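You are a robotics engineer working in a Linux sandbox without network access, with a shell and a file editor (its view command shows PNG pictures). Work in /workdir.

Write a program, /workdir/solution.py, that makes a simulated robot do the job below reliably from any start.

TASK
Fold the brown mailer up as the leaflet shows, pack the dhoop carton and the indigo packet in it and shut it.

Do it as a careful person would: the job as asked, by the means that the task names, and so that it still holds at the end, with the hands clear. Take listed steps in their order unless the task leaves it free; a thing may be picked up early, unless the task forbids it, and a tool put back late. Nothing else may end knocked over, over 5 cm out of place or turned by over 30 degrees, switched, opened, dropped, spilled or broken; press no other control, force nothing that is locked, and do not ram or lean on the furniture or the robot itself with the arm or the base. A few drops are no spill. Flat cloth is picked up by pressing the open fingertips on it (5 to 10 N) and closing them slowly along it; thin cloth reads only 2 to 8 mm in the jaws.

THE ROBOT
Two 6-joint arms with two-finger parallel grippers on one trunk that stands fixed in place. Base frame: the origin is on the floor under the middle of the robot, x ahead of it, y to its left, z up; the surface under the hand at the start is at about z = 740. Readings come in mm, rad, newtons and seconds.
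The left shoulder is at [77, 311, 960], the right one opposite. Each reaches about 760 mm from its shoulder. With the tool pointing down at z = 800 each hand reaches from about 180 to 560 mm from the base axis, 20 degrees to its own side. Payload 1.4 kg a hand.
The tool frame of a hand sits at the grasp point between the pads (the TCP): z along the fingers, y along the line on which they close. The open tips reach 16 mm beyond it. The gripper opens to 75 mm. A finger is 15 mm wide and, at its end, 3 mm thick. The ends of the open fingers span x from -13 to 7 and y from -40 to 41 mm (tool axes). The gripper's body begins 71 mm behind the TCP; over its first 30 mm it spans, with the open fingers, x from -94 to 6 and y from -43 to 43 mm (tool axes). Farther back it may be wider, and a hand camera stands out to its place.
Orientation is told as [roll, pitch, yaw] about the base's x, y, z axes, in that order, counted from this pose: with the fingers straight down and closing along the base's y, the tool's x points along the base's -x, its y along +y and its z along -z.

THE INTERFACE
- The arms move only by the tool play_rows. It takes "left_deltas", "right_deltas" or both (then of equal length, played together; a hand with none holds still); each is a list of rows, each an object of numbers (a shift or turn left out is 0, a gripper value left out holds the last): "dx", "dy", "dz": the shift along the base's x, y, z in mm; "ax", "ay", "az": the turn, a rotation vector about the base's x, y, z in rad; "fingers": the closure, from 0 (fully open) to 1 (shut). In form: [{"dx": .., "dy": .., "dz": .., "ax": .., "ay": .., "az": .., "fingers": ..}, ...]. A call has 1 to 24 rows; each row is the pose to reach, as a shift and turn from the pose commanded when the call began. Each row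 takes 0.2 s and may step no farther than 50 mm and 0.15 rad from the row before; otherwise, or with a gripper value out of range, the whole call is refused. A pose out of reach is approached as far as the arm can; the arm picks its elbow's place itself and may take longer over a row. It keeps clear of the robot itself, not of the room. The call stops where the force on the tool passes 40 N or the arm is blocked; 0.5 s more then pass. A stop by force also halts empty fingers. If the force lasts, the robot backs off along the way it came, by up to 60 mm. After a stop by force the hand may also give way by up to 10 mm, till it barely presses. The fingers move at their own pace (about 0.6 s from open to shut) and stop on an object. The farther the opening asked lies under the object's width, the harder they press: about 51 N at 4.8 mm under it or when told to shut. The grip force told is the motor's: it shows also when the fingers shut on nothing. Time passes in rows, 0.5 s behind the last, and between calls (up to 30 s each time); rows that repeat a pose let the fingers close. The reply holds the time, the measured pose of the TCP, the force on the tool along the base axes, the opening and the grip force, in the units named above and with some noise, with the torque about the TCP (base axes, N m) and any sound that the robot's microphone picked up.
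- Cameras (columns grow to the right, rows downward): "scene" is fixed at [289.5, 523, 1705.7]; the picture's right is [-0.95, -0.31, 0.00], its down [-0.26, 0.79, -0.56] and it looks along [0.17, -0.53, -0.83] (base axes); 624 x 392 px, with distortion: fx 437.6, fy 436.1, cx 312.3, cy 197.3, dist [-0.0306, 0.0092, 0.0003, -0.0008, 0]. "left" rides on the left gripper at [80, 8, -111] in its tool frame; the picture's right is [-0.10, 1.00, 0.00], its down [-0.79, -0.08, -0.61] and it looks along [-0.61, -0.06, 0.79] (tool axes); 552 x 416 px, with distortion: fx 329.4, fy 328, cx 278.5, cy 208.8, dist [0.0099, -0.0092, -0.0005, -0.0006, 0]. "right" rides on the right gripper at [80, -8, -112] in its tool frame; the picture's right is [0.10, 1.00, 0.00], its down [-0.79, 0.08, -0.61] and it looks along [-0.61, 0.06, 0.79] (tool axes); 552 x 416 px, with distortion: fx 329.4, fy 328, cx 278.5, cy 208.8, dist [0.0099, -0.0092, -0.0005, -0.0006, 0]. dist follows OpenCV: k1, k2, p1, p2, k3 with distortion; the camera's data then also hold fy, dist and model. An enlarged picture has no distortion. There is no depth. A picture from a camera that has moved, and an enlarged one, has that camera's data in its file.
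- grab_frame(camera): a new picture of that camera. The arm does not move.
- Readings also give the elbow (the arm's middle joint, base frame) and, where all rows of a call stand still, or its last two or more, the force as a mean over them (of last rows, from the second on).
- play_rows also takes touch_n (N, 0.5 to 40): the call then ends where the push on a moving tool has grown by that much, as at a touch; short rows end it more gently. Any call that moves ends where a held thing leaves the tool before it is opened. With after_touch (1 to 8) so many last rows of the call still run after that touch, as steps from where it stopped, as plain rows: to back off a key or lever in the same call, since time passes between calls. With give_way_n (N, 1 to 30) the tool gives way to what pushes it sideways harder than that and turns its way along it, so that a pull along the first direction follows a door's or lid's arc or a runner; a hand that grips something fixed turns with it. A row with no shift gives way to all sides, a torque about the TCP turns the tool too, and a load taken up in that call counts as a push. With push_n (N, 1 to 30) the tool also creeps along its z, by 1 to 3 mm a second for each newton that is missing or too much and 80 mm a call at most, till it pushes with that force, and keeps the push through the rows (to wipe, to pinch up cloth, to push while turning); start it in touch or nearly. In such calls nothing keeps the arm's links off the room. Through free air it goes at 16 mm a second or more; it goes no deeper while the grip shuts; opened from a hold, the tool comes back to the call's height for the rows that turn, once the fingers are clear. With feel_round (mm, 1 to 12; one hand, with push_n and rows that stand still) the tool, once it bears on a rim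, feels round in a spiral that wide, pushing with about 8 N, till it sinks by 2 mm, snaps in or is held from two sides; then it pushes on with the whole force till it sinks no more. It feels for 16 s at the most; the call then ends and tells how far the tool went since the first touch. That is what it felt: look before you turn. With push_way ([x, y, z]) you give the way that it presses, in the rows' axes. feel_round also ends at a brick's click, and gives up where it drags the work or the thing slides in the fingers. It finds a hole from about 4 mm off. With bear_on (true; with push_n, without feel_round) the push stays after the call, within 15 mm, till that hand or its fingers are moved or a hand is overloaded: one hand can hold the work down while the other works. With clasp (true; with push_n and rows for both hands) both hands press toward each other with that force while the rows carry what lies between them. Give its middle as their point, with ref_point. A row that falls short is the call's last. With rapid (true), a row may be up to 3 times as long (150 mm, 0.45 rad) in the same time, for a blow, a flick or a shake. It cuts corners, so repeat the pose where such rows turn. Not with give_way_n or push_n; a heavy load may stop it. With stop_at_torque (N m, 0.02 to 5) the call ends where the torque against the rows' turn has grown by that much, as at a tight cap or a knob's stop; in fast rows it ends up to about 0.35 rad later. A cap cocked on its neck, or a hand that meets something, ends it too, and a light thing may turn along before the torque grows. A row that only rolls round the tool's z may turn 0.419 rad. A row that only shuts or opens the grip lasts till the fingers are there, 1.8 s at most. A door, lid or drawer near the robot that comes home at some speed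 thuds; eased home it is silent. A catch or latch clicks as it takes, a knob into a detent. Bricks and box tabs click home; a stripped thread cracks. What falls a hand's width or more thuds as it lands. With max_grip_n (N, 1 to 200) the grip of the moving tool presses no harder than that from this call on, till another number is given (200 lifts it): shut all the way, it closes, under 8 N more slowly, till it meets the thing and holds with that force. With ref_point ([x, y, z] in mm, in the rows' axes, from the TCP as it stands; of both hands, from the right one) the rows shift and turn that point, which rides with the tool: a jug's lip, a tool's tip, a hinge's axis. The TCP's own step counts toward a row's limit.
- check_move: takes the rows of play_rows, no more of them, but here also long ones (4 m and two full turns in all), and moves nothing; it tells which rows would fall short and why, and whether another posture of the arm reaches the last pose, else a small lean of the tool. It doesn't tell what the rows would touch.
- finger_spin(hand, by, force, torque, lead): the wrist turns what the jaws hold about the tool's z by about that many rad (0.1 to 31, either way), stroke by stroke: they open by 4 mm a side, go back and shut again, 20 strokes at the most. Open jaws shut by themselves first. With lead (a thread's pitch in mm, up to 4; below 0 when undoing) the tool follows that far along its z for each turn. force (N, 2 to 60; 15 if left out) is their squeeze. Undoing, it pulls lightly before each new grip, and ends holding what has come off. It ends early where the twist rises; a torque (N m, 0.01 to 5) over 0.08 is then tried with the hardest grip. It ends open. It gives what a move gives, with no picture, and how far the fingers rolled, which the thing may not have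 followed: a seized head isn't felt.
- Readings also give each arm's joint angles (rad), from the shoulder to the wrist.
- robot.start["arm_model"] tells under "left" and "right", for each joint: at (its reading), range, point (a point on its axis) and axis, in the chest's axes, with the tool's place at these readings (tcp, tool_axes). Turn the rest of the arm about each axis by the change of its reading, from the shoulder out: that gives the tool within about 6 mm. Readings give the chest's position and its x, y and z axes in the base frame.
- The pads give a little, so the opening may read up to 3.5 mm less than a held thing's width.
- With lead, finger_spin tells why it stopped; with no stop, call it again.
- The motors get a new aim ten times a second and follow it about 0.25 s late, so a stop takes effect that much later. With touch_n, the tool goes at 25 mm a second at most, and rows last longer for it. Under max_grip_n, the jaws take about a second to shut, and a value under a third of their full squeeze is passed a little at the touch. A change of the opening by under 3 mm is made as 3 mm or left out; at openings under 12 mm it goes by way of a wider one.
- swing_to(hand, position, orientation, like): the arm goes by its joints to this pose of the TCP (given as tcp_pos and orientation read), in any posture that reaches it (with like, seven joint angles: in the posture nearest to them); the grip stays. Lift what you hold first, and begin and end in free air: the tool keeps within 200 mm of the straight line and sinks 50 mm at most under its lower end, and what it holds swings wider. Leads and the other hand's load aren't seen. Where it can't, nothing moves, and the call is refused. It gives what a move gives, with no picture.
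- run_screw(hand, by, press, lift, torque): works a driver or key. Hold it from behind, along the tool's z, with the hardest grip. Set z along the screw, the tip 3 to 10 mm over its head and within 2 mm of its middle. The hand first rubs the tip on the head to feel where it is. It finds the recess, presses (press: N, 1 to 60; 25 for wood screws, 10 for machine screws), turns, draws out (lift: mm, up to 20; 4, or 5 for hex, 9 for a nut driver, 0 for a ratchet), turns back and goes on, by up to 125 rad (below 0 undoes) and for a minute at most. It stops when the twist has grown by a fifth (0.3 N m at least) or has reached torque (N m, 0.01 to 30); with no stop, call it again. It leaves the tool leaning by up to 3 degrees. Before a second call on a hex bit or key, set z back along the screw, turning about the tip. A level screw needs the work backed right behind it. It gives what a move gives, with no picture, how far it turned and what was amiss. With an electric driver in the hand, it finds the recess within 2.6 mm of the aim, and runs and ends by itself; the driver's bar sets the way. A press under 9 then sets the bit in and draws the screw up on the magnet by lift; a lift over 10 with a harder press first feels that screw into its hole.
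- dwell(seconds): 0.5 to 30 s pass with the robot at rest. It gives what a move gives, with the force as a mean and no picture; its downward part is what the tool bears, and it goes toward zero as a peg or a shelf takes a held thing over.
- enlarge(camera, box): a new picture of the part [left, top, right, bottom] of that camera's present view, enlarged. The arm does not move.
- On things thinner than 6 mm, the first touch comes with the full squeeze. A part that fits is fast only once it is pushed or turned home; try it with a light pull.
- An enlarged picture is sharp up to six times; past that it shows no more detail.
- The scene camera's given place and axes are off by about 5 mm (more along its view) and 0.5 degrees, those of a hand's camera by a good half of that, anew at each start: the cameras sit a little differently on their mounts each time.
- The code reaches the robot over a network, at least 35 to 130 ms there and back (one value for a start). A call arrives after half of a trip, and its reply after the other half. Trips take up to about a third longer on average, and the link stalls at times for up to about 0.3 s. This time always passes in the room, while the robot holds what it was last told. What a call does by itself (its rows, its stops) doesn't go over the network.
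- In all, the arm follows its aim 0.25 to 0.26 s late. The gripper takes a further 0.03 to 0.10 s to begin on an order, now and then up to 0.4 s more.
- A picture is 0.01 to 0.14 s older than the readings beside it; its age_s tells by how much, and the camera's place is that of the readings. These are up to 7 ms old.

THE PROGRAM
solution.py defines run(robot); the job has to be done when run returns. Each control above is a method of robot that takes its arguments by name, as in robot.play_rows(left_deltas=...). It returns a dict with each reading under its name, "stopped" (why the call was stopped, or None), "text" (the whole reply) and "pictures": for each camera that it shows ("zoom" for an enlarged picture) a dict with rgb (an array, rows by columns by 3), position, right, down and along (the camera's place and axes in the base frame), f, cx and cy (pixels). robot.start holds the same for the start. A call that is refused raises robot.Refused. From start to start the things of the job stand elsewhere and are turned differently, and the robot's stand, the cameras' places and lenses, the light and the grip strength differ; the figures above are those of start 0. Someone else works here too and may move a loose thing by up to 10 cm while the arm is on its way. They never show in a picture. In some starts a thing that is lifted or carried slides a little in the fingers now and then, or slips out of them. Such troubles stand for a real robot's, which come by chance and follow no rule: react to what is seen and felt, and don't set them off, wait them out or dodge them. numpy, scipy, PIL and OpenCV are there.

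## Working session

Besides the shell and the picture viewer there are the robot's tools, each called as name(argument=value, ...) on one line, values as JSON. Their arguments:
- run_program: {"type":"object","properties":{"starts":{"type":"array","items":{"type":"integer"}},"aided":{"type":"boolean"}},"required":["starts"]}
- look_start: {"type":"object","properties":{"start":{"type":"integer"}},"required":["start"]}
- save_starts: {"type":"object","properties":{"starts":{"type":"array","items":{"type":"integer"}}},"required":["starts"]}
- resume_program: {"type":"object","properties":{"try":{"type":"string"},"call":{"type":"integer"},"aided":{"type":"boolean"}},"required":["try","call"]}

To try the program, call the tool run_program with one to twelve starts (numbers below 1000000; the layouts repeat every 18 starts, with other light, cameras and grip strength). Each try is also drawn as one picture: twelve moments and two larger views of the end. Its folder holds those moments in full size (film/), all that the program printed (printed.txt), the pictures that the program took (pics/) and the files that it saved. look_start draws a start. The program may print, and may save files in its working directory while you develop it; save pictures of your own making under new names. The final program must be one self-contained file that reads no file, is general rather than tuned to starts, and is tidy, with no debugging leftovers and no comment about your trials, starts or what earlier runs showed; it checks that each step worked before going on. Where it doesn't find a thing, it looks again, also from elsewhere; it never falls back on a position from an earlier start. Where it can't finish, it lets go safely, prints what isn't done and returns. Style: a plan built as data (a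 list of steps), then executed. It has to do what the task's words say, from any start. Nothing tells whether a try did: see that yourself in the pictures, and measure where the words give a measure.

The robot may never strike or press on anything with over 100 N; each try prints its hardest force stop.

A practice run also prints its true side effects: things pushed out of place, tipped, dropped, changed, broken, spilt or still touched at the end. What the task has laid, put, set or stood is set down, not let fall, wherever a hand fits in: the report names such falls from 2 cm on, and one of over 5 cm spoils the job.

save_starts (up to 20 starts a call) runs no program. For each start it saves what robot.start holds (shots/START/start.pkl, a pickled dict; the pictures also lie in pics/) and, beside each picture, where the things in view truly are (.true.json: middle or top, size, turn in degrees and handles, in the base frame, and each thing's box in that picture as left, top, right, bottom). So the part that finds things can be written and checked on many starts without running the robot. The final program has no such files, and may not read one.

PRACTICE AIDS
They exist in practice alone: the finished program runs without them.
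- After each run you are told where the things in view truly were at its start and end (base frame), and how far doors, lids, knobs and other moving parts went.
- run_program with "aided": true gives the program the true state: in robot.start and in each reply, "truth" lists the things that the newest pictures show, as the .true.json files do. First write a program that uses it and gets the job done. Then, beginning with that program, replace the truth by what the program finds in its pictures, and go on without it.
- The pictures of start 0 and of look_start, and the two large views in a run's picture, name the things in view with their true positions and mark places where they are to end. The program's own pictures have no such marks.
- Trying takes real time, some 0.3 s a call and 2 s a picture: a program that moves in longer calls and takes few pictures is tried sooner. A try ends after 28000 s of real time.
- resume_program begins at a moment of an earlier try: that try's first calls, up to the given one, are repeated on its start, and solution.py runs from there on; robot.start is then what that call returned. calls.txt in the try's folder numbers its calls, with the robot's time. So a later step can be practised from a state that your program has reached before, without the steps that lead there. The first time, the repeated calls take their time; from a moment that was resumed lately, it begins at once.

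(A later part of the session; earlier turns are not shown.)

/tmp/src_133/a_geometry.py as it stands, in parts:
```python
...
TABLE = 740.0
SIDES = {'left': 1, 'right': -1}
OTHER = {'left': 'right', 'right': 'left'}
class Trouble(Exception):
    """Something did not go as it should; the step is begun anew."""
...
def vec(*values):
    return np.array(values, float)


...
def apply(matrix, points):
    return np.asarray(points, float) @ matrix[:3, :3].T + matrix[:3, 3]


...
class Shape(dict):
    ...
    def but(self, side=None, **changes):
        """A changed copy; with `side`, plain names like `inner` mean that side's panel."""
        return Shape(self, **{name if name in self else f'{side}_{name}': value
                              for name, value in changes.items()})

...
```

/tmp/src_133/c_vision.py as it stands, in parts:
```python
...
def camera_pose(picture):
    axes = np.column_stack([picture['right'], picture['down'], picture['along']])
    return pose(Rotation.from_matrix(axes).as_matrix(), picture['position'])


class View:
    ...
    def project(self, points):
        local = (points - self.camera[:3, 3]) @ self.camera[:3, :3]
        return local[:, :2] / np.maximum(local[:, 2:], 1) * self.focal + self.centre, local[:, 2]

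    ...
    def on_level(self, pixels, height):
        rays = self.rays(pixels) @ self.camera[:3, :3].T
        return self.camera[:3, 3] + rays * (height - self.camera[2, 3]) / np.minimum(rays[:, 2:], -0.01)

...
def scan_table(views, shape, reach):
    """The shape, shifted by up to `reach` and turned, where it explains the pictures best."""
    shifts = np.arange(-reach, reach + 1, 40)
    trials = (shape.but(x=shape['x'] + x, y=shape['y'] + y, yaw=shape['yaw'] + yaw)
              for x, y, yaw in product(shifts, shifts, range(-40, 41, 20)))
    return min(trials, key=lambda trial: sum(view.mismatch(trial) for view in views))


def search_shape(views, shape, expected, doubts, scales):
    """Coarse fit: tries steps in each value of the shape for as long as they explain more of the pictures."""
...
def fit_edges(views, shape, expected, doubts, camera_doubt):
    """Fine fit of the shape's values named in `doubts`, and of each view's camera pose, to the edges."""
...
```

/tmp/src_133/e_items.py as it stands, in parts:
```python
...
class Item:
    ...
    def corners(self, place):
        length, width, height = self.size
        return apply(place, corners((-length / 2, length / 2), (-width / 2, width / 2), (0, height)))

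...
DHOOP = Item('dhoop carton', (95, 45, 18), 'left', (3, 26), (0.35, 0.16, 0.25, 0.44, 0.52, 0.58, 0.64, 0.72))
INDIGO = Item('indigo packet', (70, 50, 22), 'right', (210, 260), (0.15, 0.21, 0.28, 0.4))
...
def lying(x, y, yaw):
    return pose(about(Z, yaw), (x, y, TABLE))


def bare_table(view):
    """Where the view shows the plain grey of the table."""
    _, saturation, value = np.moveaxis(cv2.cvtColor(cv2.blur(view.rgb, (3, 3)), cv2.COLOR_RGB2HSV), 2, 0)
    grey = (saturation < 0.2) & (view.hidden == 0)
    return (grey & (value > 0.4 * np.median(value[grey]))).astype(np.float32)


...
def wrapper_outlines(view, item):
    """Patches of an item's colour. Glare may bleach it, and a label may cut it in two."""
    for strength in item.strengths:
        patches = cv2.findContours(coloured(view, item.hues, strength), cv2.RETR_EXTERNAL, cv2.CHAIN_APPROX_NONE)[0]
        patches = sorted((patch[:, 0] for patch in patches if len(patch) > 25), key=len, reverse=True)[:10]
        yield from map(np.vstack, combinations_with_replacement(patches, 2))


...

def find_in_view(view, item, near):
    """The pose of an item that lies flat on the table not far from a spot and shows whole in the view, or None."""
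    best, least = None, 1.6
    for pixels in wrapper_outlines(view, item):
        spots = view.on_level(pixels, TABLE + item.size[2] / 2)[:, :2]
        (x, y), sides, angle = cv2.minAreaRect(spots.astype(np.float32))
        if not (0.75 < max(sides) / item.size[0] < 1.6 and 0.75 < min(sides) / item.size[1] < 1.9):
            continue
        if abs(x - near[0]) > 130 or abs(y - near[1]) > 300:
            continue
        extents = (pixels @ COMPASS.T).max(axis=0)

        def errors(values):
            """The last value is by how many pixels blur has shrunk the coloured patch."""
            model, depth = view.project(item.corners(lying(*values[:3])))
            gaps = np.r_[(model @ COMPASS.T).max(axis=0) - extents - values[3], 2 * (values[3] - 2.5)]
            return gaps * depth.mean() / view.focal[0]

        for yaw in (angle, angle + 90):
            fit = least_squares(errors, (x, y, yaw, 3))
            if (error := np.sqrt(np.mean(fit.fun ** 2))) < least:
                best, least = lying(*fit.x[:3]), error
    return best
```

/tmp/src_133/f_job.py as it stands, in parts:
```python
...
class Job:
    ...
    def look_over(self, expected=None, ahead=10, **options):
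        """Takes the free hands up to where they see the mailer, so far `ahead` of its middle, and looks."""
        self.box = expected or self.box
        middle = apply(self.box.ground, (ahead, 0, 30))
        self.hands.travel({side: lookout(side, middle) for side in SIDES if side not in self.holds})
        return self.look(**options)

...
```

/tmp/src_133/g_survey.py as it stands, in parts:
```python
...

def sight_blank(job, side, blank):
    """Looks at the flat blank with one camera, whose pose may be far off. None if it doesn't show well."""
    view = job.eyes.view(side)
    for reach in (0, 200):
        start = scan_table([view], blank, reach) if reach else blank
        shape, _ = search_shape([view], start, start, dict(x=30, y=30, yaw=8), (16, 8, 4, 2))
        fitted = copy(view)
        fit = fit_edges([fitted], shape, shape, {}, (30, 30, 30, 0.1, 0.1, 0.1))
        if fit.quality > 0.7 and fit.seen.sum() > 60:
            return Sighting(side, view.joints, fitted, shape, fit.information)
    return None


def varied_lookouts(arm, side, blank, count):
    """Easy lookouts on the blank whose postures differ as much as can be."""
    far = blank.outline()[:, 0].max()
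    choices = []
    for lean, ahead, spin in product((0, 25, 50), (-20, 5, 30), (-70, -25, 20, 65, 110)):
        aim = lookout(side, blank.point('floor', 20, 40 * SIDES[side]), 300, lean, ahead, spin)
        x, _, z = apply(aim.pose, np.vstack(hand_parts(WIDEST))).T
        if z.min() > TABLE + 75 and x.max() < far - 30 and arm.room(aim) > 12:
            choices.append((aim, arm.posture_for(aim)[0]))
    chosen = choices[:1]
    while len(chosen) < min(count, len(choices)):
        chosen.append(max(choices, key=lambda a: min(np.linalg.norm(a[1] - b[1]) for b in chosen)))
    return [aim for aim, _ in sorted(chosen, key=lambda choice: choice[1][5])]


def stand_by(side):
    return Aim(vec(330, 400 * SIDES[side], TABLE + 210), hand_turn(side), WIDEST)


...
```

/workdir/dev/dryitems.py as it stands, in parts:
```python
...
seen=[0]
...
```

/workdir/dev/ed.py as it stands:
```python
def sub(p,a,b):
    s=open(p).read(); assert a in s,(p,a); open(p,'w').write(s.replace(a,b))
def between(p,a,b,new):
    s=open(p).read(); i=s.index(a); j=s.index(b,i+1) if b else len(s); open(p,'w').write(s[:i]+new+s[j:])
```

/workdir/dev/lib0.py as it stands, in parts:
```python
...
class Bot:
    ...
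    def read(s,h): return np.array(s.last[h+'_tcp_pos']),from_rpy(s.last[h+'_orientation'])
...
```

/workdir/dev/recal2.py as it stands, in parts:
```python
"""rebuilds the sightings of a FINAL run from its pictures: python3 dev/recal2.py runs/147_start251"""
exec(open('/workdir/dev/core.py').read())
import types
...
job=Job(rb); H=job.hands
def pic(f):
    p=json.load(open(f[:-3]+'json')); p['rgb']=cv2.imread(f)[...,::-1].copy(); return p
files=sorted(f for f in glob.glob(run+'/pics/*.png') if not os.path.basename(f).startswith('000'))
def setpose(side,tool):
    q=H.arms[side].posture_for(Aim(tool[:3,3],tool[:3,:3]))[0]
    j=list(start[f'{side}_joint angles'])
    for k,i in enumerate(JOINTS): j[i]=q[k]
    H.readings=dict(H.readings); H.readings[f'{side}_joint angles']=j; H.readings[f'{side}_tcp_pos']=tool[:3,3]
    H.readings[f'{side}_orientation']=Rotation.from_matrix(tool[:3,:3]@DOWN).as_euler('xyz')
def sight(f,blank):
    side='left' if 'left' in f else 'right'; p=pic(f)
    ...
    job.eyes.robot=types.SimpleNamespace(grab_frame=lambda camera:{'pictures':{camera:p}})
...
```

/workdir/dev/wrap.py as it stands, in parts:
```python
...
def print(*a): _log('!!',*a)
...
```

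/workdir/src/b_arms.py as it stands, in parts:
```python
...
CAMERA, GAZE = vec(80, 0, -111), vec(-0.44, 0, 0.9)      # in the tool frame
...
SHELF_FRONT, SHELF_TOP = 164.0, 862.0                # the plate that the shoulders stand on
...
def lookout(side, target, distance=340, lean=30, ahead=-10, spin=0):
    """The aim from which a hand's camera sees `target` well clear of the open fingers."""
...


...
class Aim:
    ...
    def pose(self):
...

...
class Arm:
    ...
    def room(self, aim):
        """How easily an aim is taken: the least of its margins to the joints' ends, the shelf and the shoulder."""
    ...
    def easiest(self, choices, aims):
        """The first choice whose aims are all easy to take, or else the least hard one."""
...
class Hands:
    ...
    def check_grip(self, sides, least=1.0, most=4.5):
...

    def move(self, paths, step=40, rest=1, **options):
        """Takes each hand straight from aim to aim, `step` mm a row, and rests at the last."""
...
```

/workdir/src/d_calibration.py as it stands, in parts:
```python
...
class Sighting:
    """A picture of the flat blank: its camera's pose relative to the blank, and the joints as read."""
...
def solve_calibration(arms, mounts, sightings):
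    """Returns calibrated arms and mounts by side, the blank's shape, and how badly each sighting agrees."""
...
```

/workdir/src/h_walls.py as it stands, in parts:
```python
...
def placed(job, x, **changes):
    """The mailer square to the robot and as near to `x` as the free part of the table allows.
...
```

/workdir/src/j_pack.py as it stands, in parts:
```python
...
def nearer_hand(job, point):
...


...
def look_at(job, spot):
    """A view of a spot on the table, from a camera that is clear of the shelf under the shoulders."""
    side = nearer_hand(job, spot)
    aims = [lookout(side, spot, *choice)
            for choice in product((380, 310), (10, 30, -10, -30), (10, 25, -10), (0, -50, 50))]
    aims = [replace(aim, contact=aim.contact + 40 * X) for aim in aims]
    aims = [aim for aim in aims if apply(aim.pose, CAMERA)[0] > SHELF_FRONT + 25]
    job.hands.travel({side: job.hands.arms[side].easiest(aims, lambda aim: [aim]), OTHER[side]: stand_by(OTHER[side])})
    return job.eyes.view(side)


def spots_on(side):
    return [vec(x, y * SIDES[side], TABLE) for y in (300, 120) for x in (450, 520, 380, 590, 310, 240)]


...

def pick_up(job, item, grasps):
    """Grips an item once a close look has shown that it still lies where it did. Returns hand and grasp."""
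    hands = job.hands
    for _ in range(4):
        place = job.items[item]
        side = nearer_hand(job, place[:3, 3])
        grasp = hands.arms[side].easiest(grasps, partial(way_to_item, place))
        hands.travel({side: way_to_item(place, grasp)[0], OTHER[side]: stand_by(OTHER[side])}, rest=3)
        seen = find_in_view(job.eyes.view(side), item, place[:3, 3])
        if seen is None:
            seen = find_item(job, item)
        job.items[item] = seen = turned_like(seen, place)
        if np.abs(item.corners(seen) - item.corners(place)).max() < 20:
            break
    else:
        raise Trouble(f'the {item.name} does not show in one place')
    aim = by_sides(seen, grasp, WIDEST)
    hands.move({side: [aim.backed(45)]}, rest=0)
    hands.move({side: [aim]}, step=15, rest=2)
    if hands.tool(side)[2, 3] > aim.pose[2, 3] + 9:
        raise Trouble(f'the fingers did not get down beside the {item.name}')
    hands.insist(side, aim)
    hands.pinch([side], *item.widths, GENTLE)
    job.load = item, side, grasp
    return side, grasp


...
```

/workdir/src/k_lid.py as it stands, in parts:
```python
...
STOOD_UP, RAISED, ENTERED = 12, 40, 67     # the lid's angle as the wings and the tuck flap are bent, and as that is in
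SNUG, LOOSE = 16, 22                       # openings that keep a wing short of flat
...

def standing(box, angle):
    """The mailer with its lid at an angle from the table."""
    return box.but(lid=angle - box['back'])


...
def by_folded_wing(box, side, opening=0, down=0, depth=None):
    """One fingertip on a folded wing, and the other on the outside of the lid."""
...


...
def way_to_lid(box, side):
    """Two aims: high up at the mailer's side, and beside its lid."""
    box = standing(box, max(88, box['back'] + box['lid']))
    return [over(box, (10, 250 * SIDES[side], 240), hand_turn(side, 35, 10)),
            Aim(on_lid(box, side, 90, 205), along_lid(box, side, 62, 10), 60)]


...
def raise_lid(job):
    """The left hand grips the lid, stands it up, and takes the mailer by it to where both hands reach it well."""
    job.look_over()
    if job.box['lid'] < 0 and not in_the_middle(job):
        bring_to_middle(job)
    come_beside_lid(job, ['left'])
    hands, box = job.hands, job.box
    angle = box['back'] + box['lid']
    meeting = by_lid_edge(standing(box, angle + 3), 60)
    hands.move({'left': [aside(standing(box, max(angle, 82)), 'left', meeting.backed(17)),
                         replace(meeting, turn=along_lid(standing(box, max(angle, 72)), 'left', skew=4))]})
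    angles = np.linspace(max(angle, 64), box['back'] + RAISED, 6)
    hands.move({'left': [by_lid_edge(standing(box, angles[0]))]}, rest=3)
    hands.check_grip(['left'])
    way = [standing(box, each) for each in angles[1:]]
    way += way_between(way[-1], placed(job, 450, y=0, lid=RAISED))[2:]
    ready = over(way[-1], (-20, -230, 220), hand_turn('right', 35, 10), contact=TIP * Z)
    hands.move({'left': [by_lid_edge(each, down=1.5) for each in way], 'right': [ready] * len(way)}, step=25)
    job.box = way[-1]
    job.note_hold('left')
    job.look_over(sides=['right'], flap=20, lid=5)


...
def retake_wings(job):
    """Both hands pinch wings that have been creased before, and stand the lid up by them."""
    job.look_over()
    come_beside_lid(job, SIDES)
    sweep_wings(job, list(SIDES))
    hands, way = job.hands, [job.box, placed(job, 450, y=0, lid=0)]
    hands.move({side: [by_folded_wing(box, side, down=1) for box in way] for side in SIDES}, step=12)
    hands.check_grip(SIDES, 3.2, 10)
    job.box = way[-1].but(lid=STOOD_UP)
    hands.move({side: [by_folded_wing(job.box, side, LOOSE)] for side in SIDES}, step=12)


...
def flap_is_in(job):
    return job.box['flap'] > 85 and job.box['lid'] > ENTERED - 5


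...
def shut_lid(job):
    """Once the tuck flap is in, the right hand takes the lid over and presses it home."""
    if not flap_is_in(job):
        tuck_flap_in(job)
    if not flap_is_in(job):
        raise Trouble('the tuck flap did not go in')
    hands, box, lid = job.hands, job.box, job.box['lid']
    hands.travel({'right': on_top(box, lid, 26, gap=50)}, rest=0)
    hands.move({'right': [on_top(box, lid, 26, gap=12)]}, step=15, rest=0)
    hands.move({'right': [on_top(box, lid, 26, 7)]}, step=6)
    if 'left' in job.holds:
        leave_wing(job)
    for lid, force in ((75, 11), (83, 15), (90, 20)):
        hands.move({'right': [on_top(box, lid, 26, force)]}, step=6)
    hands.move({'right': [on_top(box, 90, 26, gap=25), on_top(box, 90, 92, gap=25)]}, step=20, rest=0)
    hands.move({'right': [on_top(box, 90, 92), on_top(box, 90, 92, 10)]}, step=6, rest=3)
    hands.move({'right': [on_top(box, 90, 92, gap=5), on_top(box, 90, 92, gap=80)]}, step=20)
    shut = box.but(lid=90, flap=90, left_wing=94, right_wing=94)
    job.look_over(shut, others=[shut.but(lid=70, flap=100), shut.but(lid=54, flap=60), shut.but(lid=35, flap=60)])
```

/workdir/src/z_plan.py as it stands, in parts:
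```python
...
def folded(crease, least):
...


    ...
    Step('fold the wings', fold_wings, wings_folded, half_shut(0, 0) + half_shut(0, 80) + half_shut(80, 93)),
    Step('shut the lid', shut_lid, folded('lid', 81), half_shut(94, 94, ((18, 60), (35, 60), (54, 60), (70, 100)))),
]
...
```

```bash
cd /workdir; python3 - <<'EOF'
import sys; sys.path.insert(0,'/workdir/dev')
from ed import *
p='/workdir/src/e_items.py'
sub(p,'''def find_in_view(view, item, near):
    """The pose of an item that lies flat on the table not far from a spot and shows whole in the view, or None."""
    best, least = None, 1.6
    for pixels in wrapper_outlines(view, item):
        spots = view.on_level(pixels, TABLE + item.size[2] / 2)[:, :2]
        (x, y), sides, angle = cv2.minAreaRect(spots.astype(np.float32))
        if not (0.75 < max(sides) / item.size[0] < 1.6 and 0.75 < min(sides) / item.size[1] < 1.9):
            continue
''','''def patches_like(view, item, share):
    """Outlines that span an item's sides, or a `share` of them, each with its x, y and turn on the table."""
    for pixels in wrapper_outlines(view, item):
        spots = view.on_level(pixels, TABLE + item.size[2] / 2)[:, :2]
        (x, y), sides, angle = cv2.minAreaRect(spots.astype(np.float32))
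        if share < max(sides) / item.size[0] < 1.6 and share < min(sides) / item.size[1] < 1.9:
            yield pixels, x, y, angle


def glimpse(view, item, near):
    """A spot, not far from another, where a part of an item seems to show on the bare table, or None."""
    by_table = cv2.dilate(bare_table(view), np.ones((9, 9)))
    best, most = None, 30
    for pixels, x, y, _ in patches_like(view, item, 0.3):
        bordering = by_table[pixels[:, 1], pixels[:, 0]]
        if np.hypot(x - near[0], y - near[1]) < 220 and bordering.mean() > 0.45 and bordering.sum() > most:
            best, most = vec(x, y, TABLE), bordering.sum()
    return best


def find_in_view(view, item, near):
    """The pose of an item that lies flat on the table not far from a spot and shows whole in the view, or None."""
    best, least = None, 1.6
    for pixels, x, y, angle in patches_like(view, item, 0.75):
''')
EOF
cat > /tmp/t3.py <<'EOF'
import sys; sys.argv=['x','runs/147_start243']
exec(open('/workdir/dev/recal2.py').read())
S=[]; blank=job.box
for k,f in enumerate(files[:18]):
    s=sight(f,blank)
    if s and k%9==0: blank=s.blank
    if s: S.append(s)
arms,mounts,box,err=solve_calibration(H.arms,job.eyes.told,S); print(err)
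raw=H.arms
def view(f):
    side='left' if 'left' in f else 'right'; p=pic(f); H.arms=raw
    setpose(side,camera_pose(p)@np.linalg.inv(job.eyes.told[side])); setpose(OTHER[side],stand_by(OTHER[side]).pose)
    H.arms=arms; job.eyes.mounts=mounts
    job.eyes.robot=types.SimpleNamespace(grab_frame=lambda camera:{'pictures':{camera:p}})
    return job.eyes.view(side)
V=[]
for f in files[-25:]:
    v=view(f); near=v.camera@np.r_[np.linalg.inv(mounts['left' if 'left' in f else 'right'])[:3,:3]@GAZE,0]; near=v.camera[:3,3]+near[:3]*(740-v.camera[2,3])/near[2]
    t=time.time(); g=[glimpse(v,i,near) for i in(DHOOP,INDIGO)]; print(os.path.basename(f),near[:2].round(),*[x if x is None else x[:2].round() for x in g],'%.2f'%(time.time()-t)); V.append(v)
pickle.dump((arms,mounts),open('/tmp/cal243.pkl','wb'))
for spot in [vec(271,387,740),vec(250,390,740),vec(220,380,740),vec(200,300,740),vec(230,480,740),vec(600,480,740),vec(650,300,740)]:
    side='left'
    aims = [lookout(side, spot, *choice) for choice in product((380, 310), (10, 30, -10, -30), (10, 25, -10), (0, -50, 50))]
    aims = [replace(aim, contact=aim.contact + 40 * X) for aim in aims]
    aims = [aim for aim in aims if apply(aim.pose, CAMERA)[0] > SHELF_FRONT + 25]
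    if not aims: print(spot,'no aims'); continue
    a=arms[side].easiest(aims, lambda aim: [aim]); v=copy(V[0]); v.camera=a.pose@mounts[side]
    px=v.project(DHOOP.corners(lying(*spot[:2],0)))[0]; print(spot,len(aims),round(arms[side].room(a)),px.min(0).round(),px.max(0).round())
EOF
OMP_NUM_THREADS=1 python3 /tmp/t3.py
```

```text
[1.31 1.09 0.57 2.09 1.56 2.05 1.31 1.97 0.77 1.06 2.04 2.18 2.13 2.65 2.54 2.14 1.83]
543_left.png [392. 332.] [276. 387.] None 0.02
545_left.png [492. 303.] None None 0.02
547_left.png [565. 304.] None None 0.01
549_left.png [421. 307.] [301. 388.] None 0.02
551_left.png [639. 306.] None None 0.02
554_left.png [344. 270.] [298. 368.] None 0.02
556_left.png [277. 307.] [269. 387.] None 0.01
558_left.png [493. 125.] None None 0.02
560_left.png [566. 127.] None None 0.01
562_left.png [421. 125.] None None 0.01
564_left.png [638. 126.] None None 0.01
566_left.png [347. 130.] None None 0.01
568_left.png [269.  98.] None None 0.01
570_right.png [ 490. -312.] None [ 387. -341.] 0.01
572_right.png [ 564. -311.] None None 0.01
574_right.png [ 422. -312.] None [ 344. -376.] 0.01
576_right.png [ 635. -308.] None None 0.01
578_right.png [ 347. -269.] None [ 343. -375.] 0.02
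580_right.png [ 278. -309.] None [ 383. -339.] 0.01
582_right.png [ 490. -131.] None None 0.01
584_right.png [ 566. -130.] None None 0.01
586_right.png [ 423. -128.] None [ 388. -340.] 0.01
588_right.png [ 637. -128.] None None 0.01
590_right.png [ 349. -134.] None [ 384. -341.] 0.01
593_right.png [274. -98.] None None 0.01
[271. 387. 740.] 24 8 [257.  56.] [313. 159.]
[250. 390. 740.] 20 8 [233.  62.] [335. 154.]
[220. 380. 740.] 14 7 [233.  62.] [335. 154.]
[200. 300. 740.] no aims
[230. 480. 740.] 16 13 [233.  62.] [335. 154.]
[600. 480. 740.] 72 29 [251.  70.] [309. 149.]
[650. 300. 740.] 72 42 [251.  70.] [309. 149.]
```

```bash
cd /workdir; python3 - <<'EOF'
import sys; sys.path.insert(0,'/workdir/dev')
from ed import *
p='/workdir/src/j_pack.py'
sub(p,'''    side = nearer_hand(job, spot)
    aims = [lookout(side, spot, *choice)''','''    side, spot = nearer_hand(job, spot), vec(max(spot[0], SHELF_FRONT + 60), *spot[1:])
    aims = [lookout(side, spot, *choice)''')
between(p,'def spots_on(side):','def pick_up(','''def spots_on(side, outward=0):
    return [vec(x, (y + outward) * SIDES[side], TABLE) for y in (300, 120) for x in (450, 520, 380, 590, 310, 240)]


def look_for(job, item, spot):
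    """The pose of an item near a spot, or None. Where only a part of it shows, the camera is turned on that."""
    for _ in range(3):
        view = look_at(job, spot)
        place, spot = find_in_view(view, item, spot), glimpse(view, item, spot)
        if place is not None or spot is None:
            break
    return place


def find_item(job, item):
    """Searches the table for an item, first where it was seen last, and in each attempt from other places."""
    last = [job.items[item][:3, 3]] if item in job.items else []
    for spot in last + spots_on(item.side, 40 * job.attempt) + spots_on(OTHER[item.side], 40 * job.attempt):
        place = look_for(job, item, spot)
        if place is not None:
            job.items[item] = place
            return place
    raise Trouble(f'the {item.name} is not to be seen')


''')
p='/workdir/src/g_survey.py'
between(p,'def sight_blank(','def varied_lookouts(','''def sight_blank(job, side, blank):
    """Looks at the flat blank with one camera, whose pose may be far off. None if it doesn't show well.
    Edges that overhang the table can't be told from the floor, so a fair share of them has to do."""
    view, sighting, best = job.eyes.view(side), None, 0.55
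    for reach in (0, 200):
        start = scan_table([view], blank, reach) if reach else blank
        shape, _ = search_shape([view], start, start, dict(x=30, y=30, yaw=8), (16, 8, 4, 2))
        fitted = copy(view)
        fit = fit_edges([fitted], shape, shape, {}, (30, 30, 30, 0.1, 0.1, 0.1))
        if fit.quality > best and fit.seen.sum() > 60:
            sighting, best = Sighting(side, view.joints, fitted, shape, fit.information), fit.quality
        if best > 0.7:
            break
    return sighting


''')
p='/workdir/src/k_lid.py'
sub(p,'''def standing(box, angle):
''','''def lid_angle(box):
    """The lid's angle from the table, which shows better than the folds that add up to it."""
    return box['back'] + box['lid']


def standing(box, angle):
''')
sub(p,"max(88, box['back'] + box['lid'])","max(88, lid_angle(box))")
sub(p,"    angle = box['back'] + box['lid']\n","    angle = lid_angle(box)\n")
sub(p,"hands.check_grip(SIDES, 3.2, 10)","hands.check_grip(SIDES, most=10)")
sub(p,'''    return job.box['flap'] > 85 and job.box['lid'] > ENTERED - 5
''','''    return job.box['flap'] > 80 and lid_angle(job.box) > 151.5


def lid_is_shut(job):
    return flap_is_in(job) and lid_angle(job.box) > 176


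def stand_lid_up(job):
    """The left hand, which is still on its wing, opens the lid again and sets the mailer straight."""
    hands, box = job.hands, job.box
    way = [box.but(lid=lid) for lid in np.linspace(min(box['lid'], ENTERED), STOOD_UP, 4)]
    way.append(placed(job, 450, y=0, lid=STOOD_UP, flap=60))
    hands.move({'left': [by_folded_wing(each, 'left', down=2, depth=27) for each in way]}, step=15)
    hands.check_grip(['left'], most=10)
    hands.move({'left': [by_folded_wing(way[-1], 'left', LOOSE, depth=27)]})
    job.look_over(way[-1], sides=['right'], flap=15)
''')
sub(p,'''    if not flap_is_in(job):
        tuck_flap_in(job)
    if not flap_is_in(job):
        raise''','''    if not flap_is_in(job):
        tuck_flap_in(job)
    if not flap_is_in(job):
        print('shut the lid: the tuck flap is not in yet')
        stand_lid_up(job)
        tuck_flap_in(job)
    if not flap_is_in(job):
        raise''')
sub('/workdir/src/z_plan.py',"folded('lid', 81)","lid_is_shut")
EOF
cat > dev/x3.py <<'EOF'

_TUCK = TUCKING; _tuck0 = tuck_flap_in; _tucks = []
def tuck_flap_in(job):
    global TUCKING
    TUCKING = _TUCK if len(_tucks) >= OPT.get('fails', 1) else tuple((l, min(t, 75), r, min(f, 2)) for l, t, r, f in _TUCK)
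    _tucks.append(1)
    _tuck0(job)
EOF
cat dev/dry2.py | head -70; cat rl3
```

```text
"""dry run of solution.py (dev build) with a perfect robot: python3 dev/dry2.py 5 7 ..."""
import sys,os,json,pickle,numpy as np
sys.path.insert(0,'/workdir/dev'); import geo
np.set_printoptions(suppress=True,linewidth=200,precision=0)
def one(n,verbose):
    st=pickle.load(open(f'/workdir/shots/{n}/start.pkl','rb')); T={}
    for c in('scene','left','right'):
        for t in json.load(open(f'/workdir/shots/{n}/pics/000_{c}.true.json'))['things']: T[t['name']]=t
    g={'__name__':'solx'}; exec(compile(open('/workdir/solution.py').read(),'solution.py','exec'),g); G=type('G',(),{k:staticmethod(v) if callable(v) and not isinstance(v,type) else v for k,v in g.items() if not k.startswith('__')})
    m=T['brown mailer']; blank=G.Shape.flat(x=m['centre'][0],y=m['centre'][1],yaw=m['yaw']+90); out={}; low=[]; ext=[-1e9]
    class Fake:
        Refused=ValueError; dry=True
        def __init__(s):
            s.start=st; s.r=dict(st,text='',stopped=None); s.A={h:G.Arm(h,st) for h in G.SIDES}; s.K={h:geo.Kin(st['arm_model'][h],geo.A(0,0,960.2)) for h in s.A}
            s.q={h:a.home for h,a in s.A.items()}; s.c={h:a.tool for h,a in s.A.items()}; s.step=''; s.job=None; s.w={h:75 for h in s.A}; s.free=False; s.n=0
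        def place(s,job):
            s.r=dict(job.hands.readings,text=''); s.c=dict(job.hands.commanded); s.q={h:job.hands.joints(h) for h in s.A}; s.w={h:job.hands.opening(h) for h in s.A}
        def note(s,k,v,info=''):
            if 'hits' in k and '-h' not in sys.argv: return
            key=(s.step,g['_where']().split('/')[-1] if verbose else '',k)
            if key not in out or v<out[key][0]: out[key]=(v,info,s.n)
        def play_rows(s,**k):
            tr_={}; s.n+=1; H=[h for h in s.A if h+'_deltas' in k]; base=dict(s.c); s.r=dict(s.r,text='heard: click, click' if 'side wall' in s.step else ''); job=s.job
            for i in range(len(k[H[0]+'_deltas'])):
                for h in H:
                    d=k[h+'_deltas'][i]; a=s.A[h]; P=G.nudged(base[h],np.array([d[x] for x in('dx','dy','dz','ax','ay','az')])); df=G.difference(P,s.c[h]); s.c[h]=P
                    assert np.linalg.norm(df[:3])<50 and np.linalg.norm(df[3:])<.15
                    q0=s.q[h]; s.q[h],e=a.inverse(P,s.q[h]); tr_.setdefault(h,[]).append(np.degrees(np.r_[s.q[h],abs(s.q[h]-q0).max()])); s.r[h+'_tcp_pos']=P[:3,3]; s.r[h+'_orientation']=geo.to_rpy(P[:3,:3]); s.r[h+'_joint angles']=np.insert(s.q[h],2,0)
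                    if 'fingers' in d: s.w[h]=s.r[h+'_width']=75*(1-d['fingers'])
                    if e>1: s.note('IK '+h[0],-e)
                    mm=np.degrees(np.minimum(s.q[h]-a.low,a.high-s.q[h]))
                    if mm.min()<3: s.note('lim %sj%d'%(h[0],mm.argmin()+1),mm.min())
                    C=G.apply(a.forward(s.q[h]+a.offsets),geo.cl(s.w[h])[0]); far=job.room[1] if job.room else blank.outline()[:,0].max()
                    if (v:=(far+15+.68*(C[:,2]-740)-C[:,0])[C[:,2]<1010].min(initial=99))<10: s.note('leaflet '+h[0],v)
                    if job.room: low.append((s.step,C[C[:,2]<768]))
                    if s.free and '-h' in sys.argv:
                        if (v:=C[:,2].min()-740)<28: s.note('low '+h[0],v)
                        box=job.box if job.room else blank
                        for nm,p in G.PANELS.items():
                            e_,z=geo.pdist(G.apply(np.linalg.inv(box.frame(nm)),C),p.outline)
                            if (v:=np.hypot(e_,z).min()-1.5)<20: s.note(f'{h[0]} hits {nm}',v)
                (a,ra,ga),(c,rc,gc)=[geo.spheres(s.K[h],s.q[h]) for h in s.K]; D=np.linalg.norm(a[:,None]-c[None],axis=2)-ra[:,None]-rc[None]
                if D.min()<15: i,j=np.unravel_index(D.argmin(),D.shape); s.note('arms',D.min(),f'{ga[i]}/{gc[j]}')
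                for h,a,r in(('l',a,ra),('r',c,rc)):
                    d=np.stack([a[:,0]-164,np.maximum(a[:,2]-862,781-a[:,2])],1); v=(np.linalg.norm(np.maximum(d,0),axis=1)+np.minimum(d.max(1),0)-r).min()
                    if v<8: s.note('shelf '+h,v)
            if any(a[2:] in s.step for a in sys.argv if a.startswith('j=')): print(s.n,s.step[:9],*[f'{h[0]} j4 {t[:,3].min():.0f}..{t[:,3].max():.0f} j5 {t[:,4].min():.0f}..{t[:,4].max():.0f} j6 {t[:,5].min():.0f}..{t[:,5].max():.0f} d{t[:,6].max():.0f}' for h,t in((h,np.array(t)) for h,t in tr_.items())])
            return s.r
        def dwell(s,**k): s.n+=1; return s.r
    f=Fake(); tr=G.Hands.travel
    def travel(s,*a,**k): f.free=True; tr(s,*a,**k); f.free=False
    def look(job,expected=None,*a,**k): job.box=expected or job.box
    G.Hands.travel=travel; G._Job0.look=look; G.Hands.check_grip=lambda *a,**k:None
    g['sight_blank']=lambda job,side,b:G.Sighting(side,0,0,blank,0); g['solve_calibration']=lambda arms,mounts,S:(arms,mounts,blank,np.zeros(len(S)))
    if os.path.exists('/workdir/dev/dryitems.py'): exec(open('/workdir/dev/dryitems.py').read(),dict(locals(),np=np))
    g['print']=lambda *a:out.update({(f.step,'',' '.join(map(str,a))[:90]):(0,'',0)})
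    d=f'/tmp/dry{n}'; os.makedirs(d,exist_ok=True); os.chdir(d); open('log.txt','w'); g['run'](f)
    L=open('log.txt').read(); txt=f'--- {n}: {f.n} calls '+(L[L.index('CRASH'):].split('\n')[0] if 'CRASH' in L else ''); last=None
    for (step,wh,k),(v,info,c) in out.items():
        txt+=('' if step==last else '\n  '+step+':')+f' [{wh+" "*bool(wh)}{k} {v:.0f}{" "*bool(info)}{info}{f" @{c}"*verbose}]'; last=step
    pickle.dump((low,f.job.room,f.job.lane),open('low.pkl','wb'))
    return txt
if __name__=='__main__':
    from multiprocessing import Pool
    N=[int(a) for a in sys.argv[1:] if a.isdigit()] or range(18)
    for t in Pool(2).starmap(one,[(n,'-v' in sys.argv) for n in N],1): print(t)
#!/bin/bash
# compact lid log: rl3 [from call] [to call] [run]
d=${3:-$(ls -d /workdir/runs/*|tail -1)}; sed -E 's/ (l|r)(t|i|o|fe|be)=[^ ]*//g; s/ F=[^ ]*//; s/ B=(89|90|91)( |$)/ /; s/ p-?0 r-?0//; s/ e \[[^]]*\]//g; s/ mv ([0-9]+) [a-z_\/]* / mv \1 /; s/, /,/g' $d/log.txt | awk -v a=${1:-0} -v b=${2:-9999} '/^ *spy/{if(p&&ok)print p; p=$0; sub(/^ *spy/,"",p); next} /^ *mv/{ok=($2>=a&&$2<=b); if(ok)print p, "|" substr($0,7); p=""; next} {if(ok||a==0){if(p)print p; print} p=""; if($1=="look"&&$2>b)exit}' | sed "s/  */ /g" | awk "/>>/{if(n++>3)next} {print}" | cut -c1-170 | head -${4:-45}
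```

```bash
cd /workdir; ./b spy=2 in=lid moves=1 +dev/x3.py && OMP_NUM_THREADS=1 python3 dev/dry2.py 9 17 | cut -c1-250; awk 'length>120' src/*.py
```

```text
CRASH--- 9: 21 calls CRASH AttributeError("'_V' object has no attribute 'rgb'") coloured:919 < wrapper_outlines:927 < patches_like:942 < glimpse:953 < look_for:1667
--- 17: 21 calls CRASH AttributeError("'_V' object has no attribute 'rgb'") coloured:919 < wrapper_outlines:927 < patches_like:942 < glimpse:953 < look_for:1667
```

```bash
cd /workdir; python3 - <<'EOF'
import sys; sys.path.insert(0,'/workdir/dev')
from ed import *
sub('/workdir/src/j_pack.py','''        place, spot = find_in_view(view, item, spot), glimpse(view, item, spot)
        if place is not None or spot is None:
            break
''','''        place = find_in_view(view, item, spot)
        if place is not None or (spot := glimpse(view, item, spot)) is None:
            break
''')
EOF
./b spy=2 in=lid moves=1 +dev/x3.py && OMP_NUM_THREADS=1 python3 dev/dry2.py 9 17 | cut -c1-250
```

```text
--- 9: 315 calls 
  see that the dhoop carton is out of the way: [put (180, -15, 0) [360. 360. 740.] 0]
  see that the indigo packet is out of the way: [put (0, -15, 0) [ 300. -345.  740.] 0]
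  fold up the front wall: [lim lj4 1]
  pack the dhoop carton: [put (180, 15, 0) [385.   0. 743.] 0]
  pack the indigo packet: [put (0, 15, 0) [385.   0. 761.] 0]
--- 17: 302 calls 
  see that the indigo packet is out of the way: [put (0, 15, 0) [ 525. -285.  740.] 0]
  fold up the front wall: [lim lj4 1]
  pack the dhoop carton: [put (180, 15, 0) [385.   0. 743.] 0]
  pack the indigo packet: [put (0, 15, 0) [385.   0. 761.] 0]
```

run_program(starts=[243,251,218,219], aided=true)

```text
start 243: the program ran to its end; ended at 930 s after 509 calls; force stops 0; side effects: none; picture: runs/149_start243/film.png
truly, at the start (base frame, mm): brown mailer middle [350.0, 30.0, 741.0], turned -109.0 degrees; dhoop carton middle [233.0, 365.0, 749.0], turned 153.0 degrees; brown mailer inside top [354.0, 29.0, 743.0], turned -109.0 degrees; indigo packet middle [222.0, -254.0, 751.0], turned 40.0 degrees; brown mailer right front ear middle [229.0, -50.0, 741.0], turned to -0.0 degrees (shut 90.0, open 0.0); brown mailer right outer wall middle [308.0, -89.0, 741.0], turned to -0.0 degrees (shut 90.0, open 0.0); brown mailer right wall top middle [297.0, -123.0, 741.0], turned to 0.0 degrees (shut 90.0, open 0.0); brown mailer right inner wall middle [285.0, -156.0, 741.0], turned to 0.0 degrees (shut 90.0, open 0.0); brown mailer left front ear middle [305.0, 168.0, 741.0], turned to -0.0 degrees (shut 90.0, open 0.0); brown mailer front wall middle [266.0, 59.0, 741.0], turned to 0.0 degrees (shut 90.0, open 0.0); brown mailer right back ear middle [395.0, -107.0, 741.0], turned to 0.0 degrees (shut 90.0, open 0.0); brown mailer left outer wall middle [391.0, 149.0, 741.0], turned to -0.0 degrees (shut 90.0, open 0.0); brown mailer left wall top middle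 [403.0, 183.0, 741.0], turned to 0.0 degrees (shut 90.0, open 0.0); brown mailer left inner wall middle [415.0, 216.0, 741.0], turned to 0.0 degrees (shut 90.0, open 0.0); brown mailer back wall middle [434.0, 1.0, 741.0], turned to -0.0 degrees (shut 90.0, open 0.0); brown mailer left back ear middle [470.0, 110.0, 741.0], turned to 0.0 degrees (shut 90.0, open 0.0)
truly, at the end (base frame, mm): brown mailer middle [460.0, 1.0, 741.0], turned -87.0 degrees; brown mailer left wall top middle [455.0, 91.0, 807.0], turned to 87.9 degrees (shut 90.0, open 0.0); brown mailer right wall top middle [465.0, -89.0, 807.0], turned to 88.7 degrees (shut 90.0, open 0.0); brown mailer left lid wing middle [457.0, 78.0, 781.0], turned to 102.5 degrees (shut 90.0, open 0.0); brown mailer right lid wing middle [465.0, -79.0, 780.0], turned to 93.1 degrees (shut 90.0, open 0.0); brown mailer left inner wall middle [456.0, 88.0, 775.0], turned to 91.4 degrees (shut 90.0, open 0.0); brown mailer left outer wall middle [455.0, 95.0, 774.0], turned to 89.6 degrees (shut 90.0, open 0.0); brown mailer lid middle [460.0, 1.0, 804.0], turned to 91.3 degrees (shut 90.0, open 0.0); brown mailer right front ear middle [433.0, -90.0, 773.0], turned to 89.5 degrees (shut 90.0, open 0.0); brown mailer left front ear middle [424.0, 90.0, 773.0], turned to 89.5 degrees (shut 90.0, open 0.0); brown mailer right inner wall middle [464.0, -85.0, 775.0], turned to 90.7 degrees (shut 90.0, open 0.0); brown mailer right outer wall middle [465.0, -92.0, 774.0], turned to 89.6 degrees (shut 90.0, open 0.0); brown mailer front wall middle [403.0, -2.0, 774.0], turned to 89.2 degrees (shut 90.0, open 0.0); brown mailer tuck flap middle [406.0, -1.0, 773.0], turned to 88.3 degrees (shut 90.0, open 0.0); brown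 mailer back wall middle [516.0, 4.0, 774.0], turned to 91.1 degrees (shut 90.0, open 0.0); mailer leaflet middle [743.0, -83.0, 873.0], turned -89.0 degrees
truly, parts that move: brown mailer right front ear turns from 90 (shut) to 0 (open) degrees: -0 at the start, -6.6 to 145 on the way, 89.5 at the end; brown mailer right outer wall turns from 90 (shut) to 0 (open) degrees: -0 at the start, -4.4 to 90.4 on the way, 89.6 at the end; brown mailer right wall top turns from 90 (shut) to 0 (open) degrees: 0 at the start, 0 to 90.1 on the way, 88.7 at the end; brown mailer right inner wall turns from 90 (shut) to 0 (open) degrees: 0 at the start, 0 to 108 on the way, 90.7 at the end; brown mailer left front ear turns from 90 (shut) to 0 (open) degrees: -0 at the start, -6.6 to 144.8 on the way, 89.5 at the end; brown mailer front wall turns from 90 (shut) to 0 (open) degrees: 0 at the start, -1.6 to 139.3 on the way, 89.2 at the end; brown mailer right back ear turns from 90 (shut) to 0 (open) degrees: 0 at the start, -12 to 144.8 on the way, 89.5 at the end; brown mailer left outer wall turns from 90 (shut) to 0 (open) degrees: -0 at the start, -4.4 to 90.4 on the way, 89.6 at the end

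start 251: the program ran to its end; ended at 814 s after 447 calls; force stops 0; side effects: none; picture: runs/149_start251/film.png
truly, at the start (base frame, mm): brown mailer middle [380.0, 66.0, 741.0], turned -121.0 degrees; dhoop carton middle [471.0, 373.0, 749.0], turned -153.0 degrees; brown mailer inside top [384.0, 64.0, 743.0], turned -121.0 degrees; indigo packet middle [461.0, -221.0, 751.0], turned 45.0 degrees; brown mailer left front ear middle [365.0, 210.0, 741.0], turned to -0.0 degrees (shut 90.0, open 0.0); brown mailer front wall middle [305.0, 112.0, 741.0], turned to 0.0 degrees (shut 90.0, open 0.0); brown mailer left outer wall middle [446.0, 174.0, 741.0], turned to -0.0 degrees (shut 90.0, open 0.0); brown mailer left wall top middle [465.0, 204.0, 741.0], turned to 0.0 degrees (shut 90.0, open 0.0); brown mailer left inner wall middle [483.0, 234.0, 741.0], turned to 0.0 degrees (shut 90.0, open 0.0); brown mailer left back ear middle [515.0, 119.0, 741.0], turned to 0.0 degrees (shut 90.0, open 0.0); brown mailer right front ear middle [246.0, 14.0, 741.0], turned to -0.0 degrees (shut 90.0, open 0.0); yellow t-shirt middle [494.0, -760.0, 742.0], its own corners (two of the hem, then the upper outer ends) [[289.0, -911.0, 742.0], [290.0, -610.0, 743.0], [596.0, -530.0, 743.0], [596.0, -991.0, 743.0]], the middle of its top edge [675.0, -760.0, 742.0], 100% lying open; brown mailer back wall middle [456.0, 20.0, 741.0], turned to -0.0 degrees (shut 90.0, open 0.0); brown mailer right outer wall middle [315.0, -41.0, 741.0], turned to -0.0 degrees (shut 90.0, open 0.0); brown mailer right wall top middle [296.0, -72.0, 741.0], turned to 0.0 degrees (shut 90.0, open 0.0); brown mailer left lid wing middle [586.0, 64.0, 741.0],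 turned to 0.0 degrees (shut 90.0, open 0.0)
truly, at the end (base frame, mm): brown mailer middle [447.0, -23.0, 741.0], turned -91.0 degrees; brown mailer left wall top middle [450.0, 67.0, 807.0], turned to 88.2 degrees (shut 90.0, open 0.0); brown mailer right wall top middle [445.0, -114.0, 807.0], turned to 88.9 degrees (shut 90.0, open 0.0); brown mailer left lid wing middle [451.0, 53.0, 781.0], turned to 102.4 degrees (shut 90.0, open 0.0); brown mailer right lid wing middle [447.0, -104.0, 780.0], turned to 93.8 degrees (shut 90.0, open 0.0); brown mailer left front ear middle [418.0, 68.0, 773.0], turned to 89.5 degrees (shut 90.0, open 0.0); brown mailer lid middle [448.0, -23.0, 804.0], turned to 91.3 degrees (shut 90.0, open 0.0); brown mailer left inner wall middle [450.0, 63.0, 775.0], turned to 91.2 degrees (shut 90.0, open 0.0); brown mailer left outer wall middle [450.0, 70.0, 774.0], turned to 89.6 degrees (shut 90.0, open 0.0); brown mailer right inner wall middle [445.0, -110.0, 775.0], turned to 90.5 degrees (shut 90.0, open 0.0); brown mailer right front ear middle [413.0, -113.0, 773.0], turned to 89.5 degrees (shut 90.0, open 0.0); brown mailer right outer wall middle [445.0, -117.0, 774.0], turned to 89.6 degrees (shut 90.0, open 0.0); brown mailer front wall middle [391.0, -22.0, 774.0], turned to 89.2 degrees (shut 90.0, open 0.0); brown mailer tuck flap middle [394.0, -22.0, 773.0], turned to 88.4 degrees (shut 90.0, open 0.0); brown mailer back wall middle [503.0, -25.0, 774.0], turned to 91.2 degrees (shut 90.0, open 0.0); mailer leaflet middle [820.0, 31.0, 873.0], turned -95.0 degrees
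truly, parts that move: brown mailer left front ear turns from 90 (shut) to 0 (open) degrees: -0 at the start, -6.7 to 145.3 on the way, 89.5 at the end; brown mailer front wall turns from 90 (shut) to 0 (open) degrees: 0 at the start, -1.4 to 139.7 on the way, 89.2 at the end; brown mailer left outer wall turns from 90 (shut) to 0 (open) degrees: -0 at the start, -5.1 to 90.5 on the way, 89.6 at the end; brown mailer left wall top turns from 90 (shut) to 0 (open) degrees: 0 at the start, -0.3 to 96.2 on the way, 88.2 at the end; brown mailer left inner wall turns from 90 (shut) to 0 (open) degrees: 0 at the start, 0 to 110 on the way, 91.2 at the end; brown mailer left back ear turns from 90 (shut) to 0 (open) degrees: 0 at the start, -13.8 to 144.6 on the way, 89.5 at the end; brown mailer right front ear turns from 90 (shut) to 0 (open) degrees: -0 at the start, -6.7 to 145 on the way, 89.5 at the end; brown mailer back wall turns from 90 (shut) to 0 (open) degrees: -0 at the start, -0.1 to 142.7 on the way, 91.2 at the end

start 218: the program ran to its end; ended at 843 s after 473 calls; force stops 1, the hardest at 40 N; side effects: none; picture: runs/149_start218/film.png
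truly, at the start (base frame, mm): brown mailer middle [345.0, 46.0, 741.0], turned -83.0 degrees; dhoop carton middle [416.0, 356.0, 749.0], turned -131.0 degrees; brown mailer inside top [349.0, 46.0, 743.0], turned -83.0 degrees; indigo packet middle [522.0, -187.0, 751.0], turned -137.0 degrees; brown mailer left inner wall middle [320.0, 241.0, 741.0], turned to 0.0 degrees (shut 90.0, open 0.0); brown mailer left wall top middle [324.0, 206.0, 741.0], turned to 0.0 degrees (shut 90.0, open 0.0); brown mailer left outer wall middle [329.0, 171.0, 741.0], turned to -0.0 degrees (shut 90.0, open 0.0); brown mailer left back ear middle [417.0, 171.0, 741.0], turned to 0.0 degrees (shut 90.0, open 0.0); brown mailer left front ear middle [243.0, 149.0, 741.0], turned to -0.0 degrees (shut 90.0, open 0.0); brown mailer left lid wing middle [506.0, 173.0, 741.0], turned to 0.0 degrees (shut 90.0, open 0.0); brown mailer back wall middle [433.0, 57.0, 741.0], turned to -0.0 degrees (shut 90.0, open 0.0); brown mailer front wall middle [257.0, 34.0, 741.0], turned to 0.0 degrees (shut 90.0, open 0.0); brown mailer lid middle [520.0, 68.0, 741.0], turned to -0.0 degrees (shut 90.0, open 0.0); brown mailer tuck flap middle [603.0, 79.0, 741.0], turned to -0.0 degrees (shut 90.0, open 0.0); brown mailer right inner wall middle [370.0, -150.0, 741.0], turned to 0.0 degrees (shut 90.0, open 0.0); brown mailer right back ear middle [446.0, -57.0, 741.0], turned to 0.0 degrees (shut 90.0, open 0.0)
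truly, at the end (base frame, mm): brown mailer middle [469.0, -32.0, 741.0], turned -82.0 degrees; brown mailer left wall top middle [456.0, 57.0, 807.0], turned to 88.9 degrees (shut 90.0, open 0.0); brown mailer right wall top middle [482.0, -121.0, 807.0], turned to 88.8 degrees (shut 90.0, open 0.0); brown mailer left lid wing middle [460.0, 44.0, 781.0], turned to 102.3 degrees (shut 90.0, open 0.0); brown mailer right lid wing middle [482.0, -111.0, 780.0], turned to 94.2 degrees (shut 90.0, open 0.0); brown mailer right front ear middle [451.0, -126.0, 773.0], turned to 89.5 degrees (shut 90.0, open 0.0); brown mailer lid middle [470.0, -32.0, 804.0], turned to 91.3 degrees (shut 90.0, open 0.0); brown mailer left outer wall middle [456.0, 60.0, 774.0], turned to 89.6 degrees (shut 90.0, open 0.0); brown mailer left inner wall middle [457.0, 53.0, 775.0], turned to 90.5 degrees (shut 90.0, open 0.0); brown mailer right inner wall middle [482.0, -118.0, 775.0], turned to 90.6 degrees (shut 90.0, open 0.0); brown mailer right outer wall middle [483.0, -125.0, 774.0], turned to 89.6 degrees (shut 90.0, open 0.0); brown mailer left front ear middle [425.0, 52.0, 773.0], turned to 89.5 degrees (shut 90.0, open 0.0); brown mailer front wall middle [413.0, -40.0, 774.0], turned to 89.3 degrees (shut 90.0, open 0.0); brown mailer tuck flap middle [416.0, -40.0, 773.0], turned to 88.3 degrees (shut 90.0, open 0.0); brown mailer back wall middle [525.0, -24.0, 774.0], turned to 91.1 degrees (shut 90.0, open 0.0); mailer leaflet middle [781.0, 30.0, 873.0], turned -94.0 degrees
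truly, parts that move: brown mailer left inner wall turns from 90 (shut) to 0 (open) degrees: 0 at the start, 0 to 110.3 on the way, 90.5 at the end; brown mailer left wall top turns from 90 (shut) to 0 (open) degrees: 0 at the start, 0 to 95.2 on the way, 88.9 at the end; brown mailer left outer wall turns from 90 (shut) to 0 (open) degrees: -0 at the start, -4.7 to 90.4 on the way, 89.6 at the end; brown mailer left back ear turns from 90 (shut) to 0 (open) degrees: 0 at the start, -13.9 to 144.6 on the way, 89.5 at the end; brown mailer left front ear turns from 90 (shut) to 0 (open) degrees: -0 at the start, -6 to 144.5 on the way, 89.5 at the end; brown mailer left lid wing turns from 90 (shut) to 0 (open) degrees: 0 at the start, -3.8 to 172 on the way, 102.3 at the end; brown mailer back wall turns from 90 (shut) to 0 (open) degrees: -0 at the start, -0 to 142.8 on the way, 91.1 at the end; brown mailer front wall turns from 90 (shut) to 0 (open) degrees: 0 at the start, -1.2 to 139 on the way, 89.3 at the end

start 219: the program ran to its end; ended at 929 s after 496 calls; force stops 0; side effects: none; picture: runs/149_start219/film.png
truly, at the start (base frame, mm): brown mailer middle [452.0, 93.0, 741.0], turned -66.0 degrees; dhoop carton middle [499.0, 363.0, 749.0], turned -39.0 degrees; brown mailer inside top [455.0, 94.0, 743.0], turned -66.0 degrees; indigo packet middle [536.0, -344.0, 751.0], turned -102.0 degrees; brown mailer left inner wall middle [371.0, 273.0, 741.0], turned to 0.0 degrees (shut 90.0, open 0.0); brown mailer left wall top middle [386.0, 241.0, 741.0], turned to 0.0 degrees (shut 90.0, open 0.0); brown mailer left outer wall middle [400.0, 208.0, 741.0], turned to -0.0 degrees (shut 90.0, open 0.0); brown mailer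 left front ear middle [325.0, 162.0, 741.0], turned to -0.0 degrees (shut 90.0, open 0.0); yellow t-shirt middle [544.0, -810.0, 742.0], its own corners (two of the hem, then the upper outer ends) [[339.0, -961.0, 742.0], [340.0, -660.0, 743.0], [646.0, -580.0, 743.0], [646.0, -1041.0, 743.0]], the middle of its top edge [724.0, -810.0, 742.0], 100% lying open; brown mailer left back ear middle [485.0, 234.0, 741.0], turned to 0.0 degrees (shut 90.0, open 0.0)
truly, at the end (base frame, mm): brown mailer middle [460.0, 12.0, 741.0], turned -87.0 degrees; brown mailer left wall top middle [455.0, 103.0, 807.0], turned to 87.7 degrees (shut 90.0, open 0.0); brown mailer right wall top middle [465.0, -78.0, 807.0], turned to 88.9 degrees (shut 90.0, open 0.0); brown mailer left lid wing middle [457.0, 89.0, 781.0], turned to 102.8 degrees (shut 90.0, open 0.0); brown mailer right lid wing middle [466.0, -65.0, 780.0], turned to 99.3 degrees (shut 90.0, open 0.0); brown mailer lid middle [460.0, 12.0, 804.0], turned to 91.3 degrees (shut 90.0, open 0.0); brown mailer left inner wall middle [455.0, 99.0, 775.0], turned to 91.7 degrees (shut 90.0, open 0.0); brown mailer right front ear middle [433.0, -79.0, 773.0], turned to 89.5 degrees (shut 90.0, open 0.0); brown mailer left outer wall middle [455.0, 106.0, 774.0], turned to 89.6 degrees (shut 90.0, open 0.0); brown mailer left front ear middle [423.0, 101.0, 773.0], turned to 89.5 degrees (shut 90.0, open 0.0); brown mailer right inner wall middle [465.0, -74.0, 775.0], turned to 90.5 degrees (shut 90.0, open 0.0); brown mailer right outer wall middle [465.0, -81.0, 774.0], turned to 89.6 degrees (shut 90.0, open 0.0); brown mailer front wall middle [403.0, 9.0, 774.0], turned to 89.3 degrees (shut 90.0, open 0.0); brown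 mailer tuck flap middle [406.0, 9.0, 773.0], turned to 88.3 degrees (shut 90.0, open 0.0); brown mailer back wall middle [516.0, 16.0, 774.0], turned to 91.1 degrees (shut 90.0, open 0.0)
truly, parts that move: brown mailer left inner wall turns from 90 (shut) to 0 (open) degrees: 0 at the start, 0 to 107.3 on the way, 91.7 at the end; brown mailer left wall top turns from 90 (shut) to 0 (open) degrees: 0 at the start, -1.4 to 96.2 on the way, 87.7 at the end; brown mailer left outer wall turns from 90 (shut) to 0 (open) degrees: -0 at the start, -4.9 to 90.6 on the way, 89.6 at the end; brown mailer left front ear turns from 90 (shut) to 0 (open) degrees: -0 at the start, -6.1 to 145 on the way, 89.5 at the end; brown mailer left back ear turns from 90 (shut) to 0 (open) degrees: 0 at the start, -11.8 to 145.1 on the way, 89.5 at the end; brown mailer front wall turns from 90 (shut) to 0 (open) degrees: 0 at the start, -1.3 to 139 on the way, 89.3 at the end; brown mailer back wall turns from 90 (shut) to 0 (open) degrees: -0 at the start, -0.2 to 141.8 on the way, 91.1 at the end; brown mailer right front ear turns from 90 (shut) to 0 (open) degrees: -0 at the start, -6.1 to 144.9 on the way, 89.5 at the end
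```

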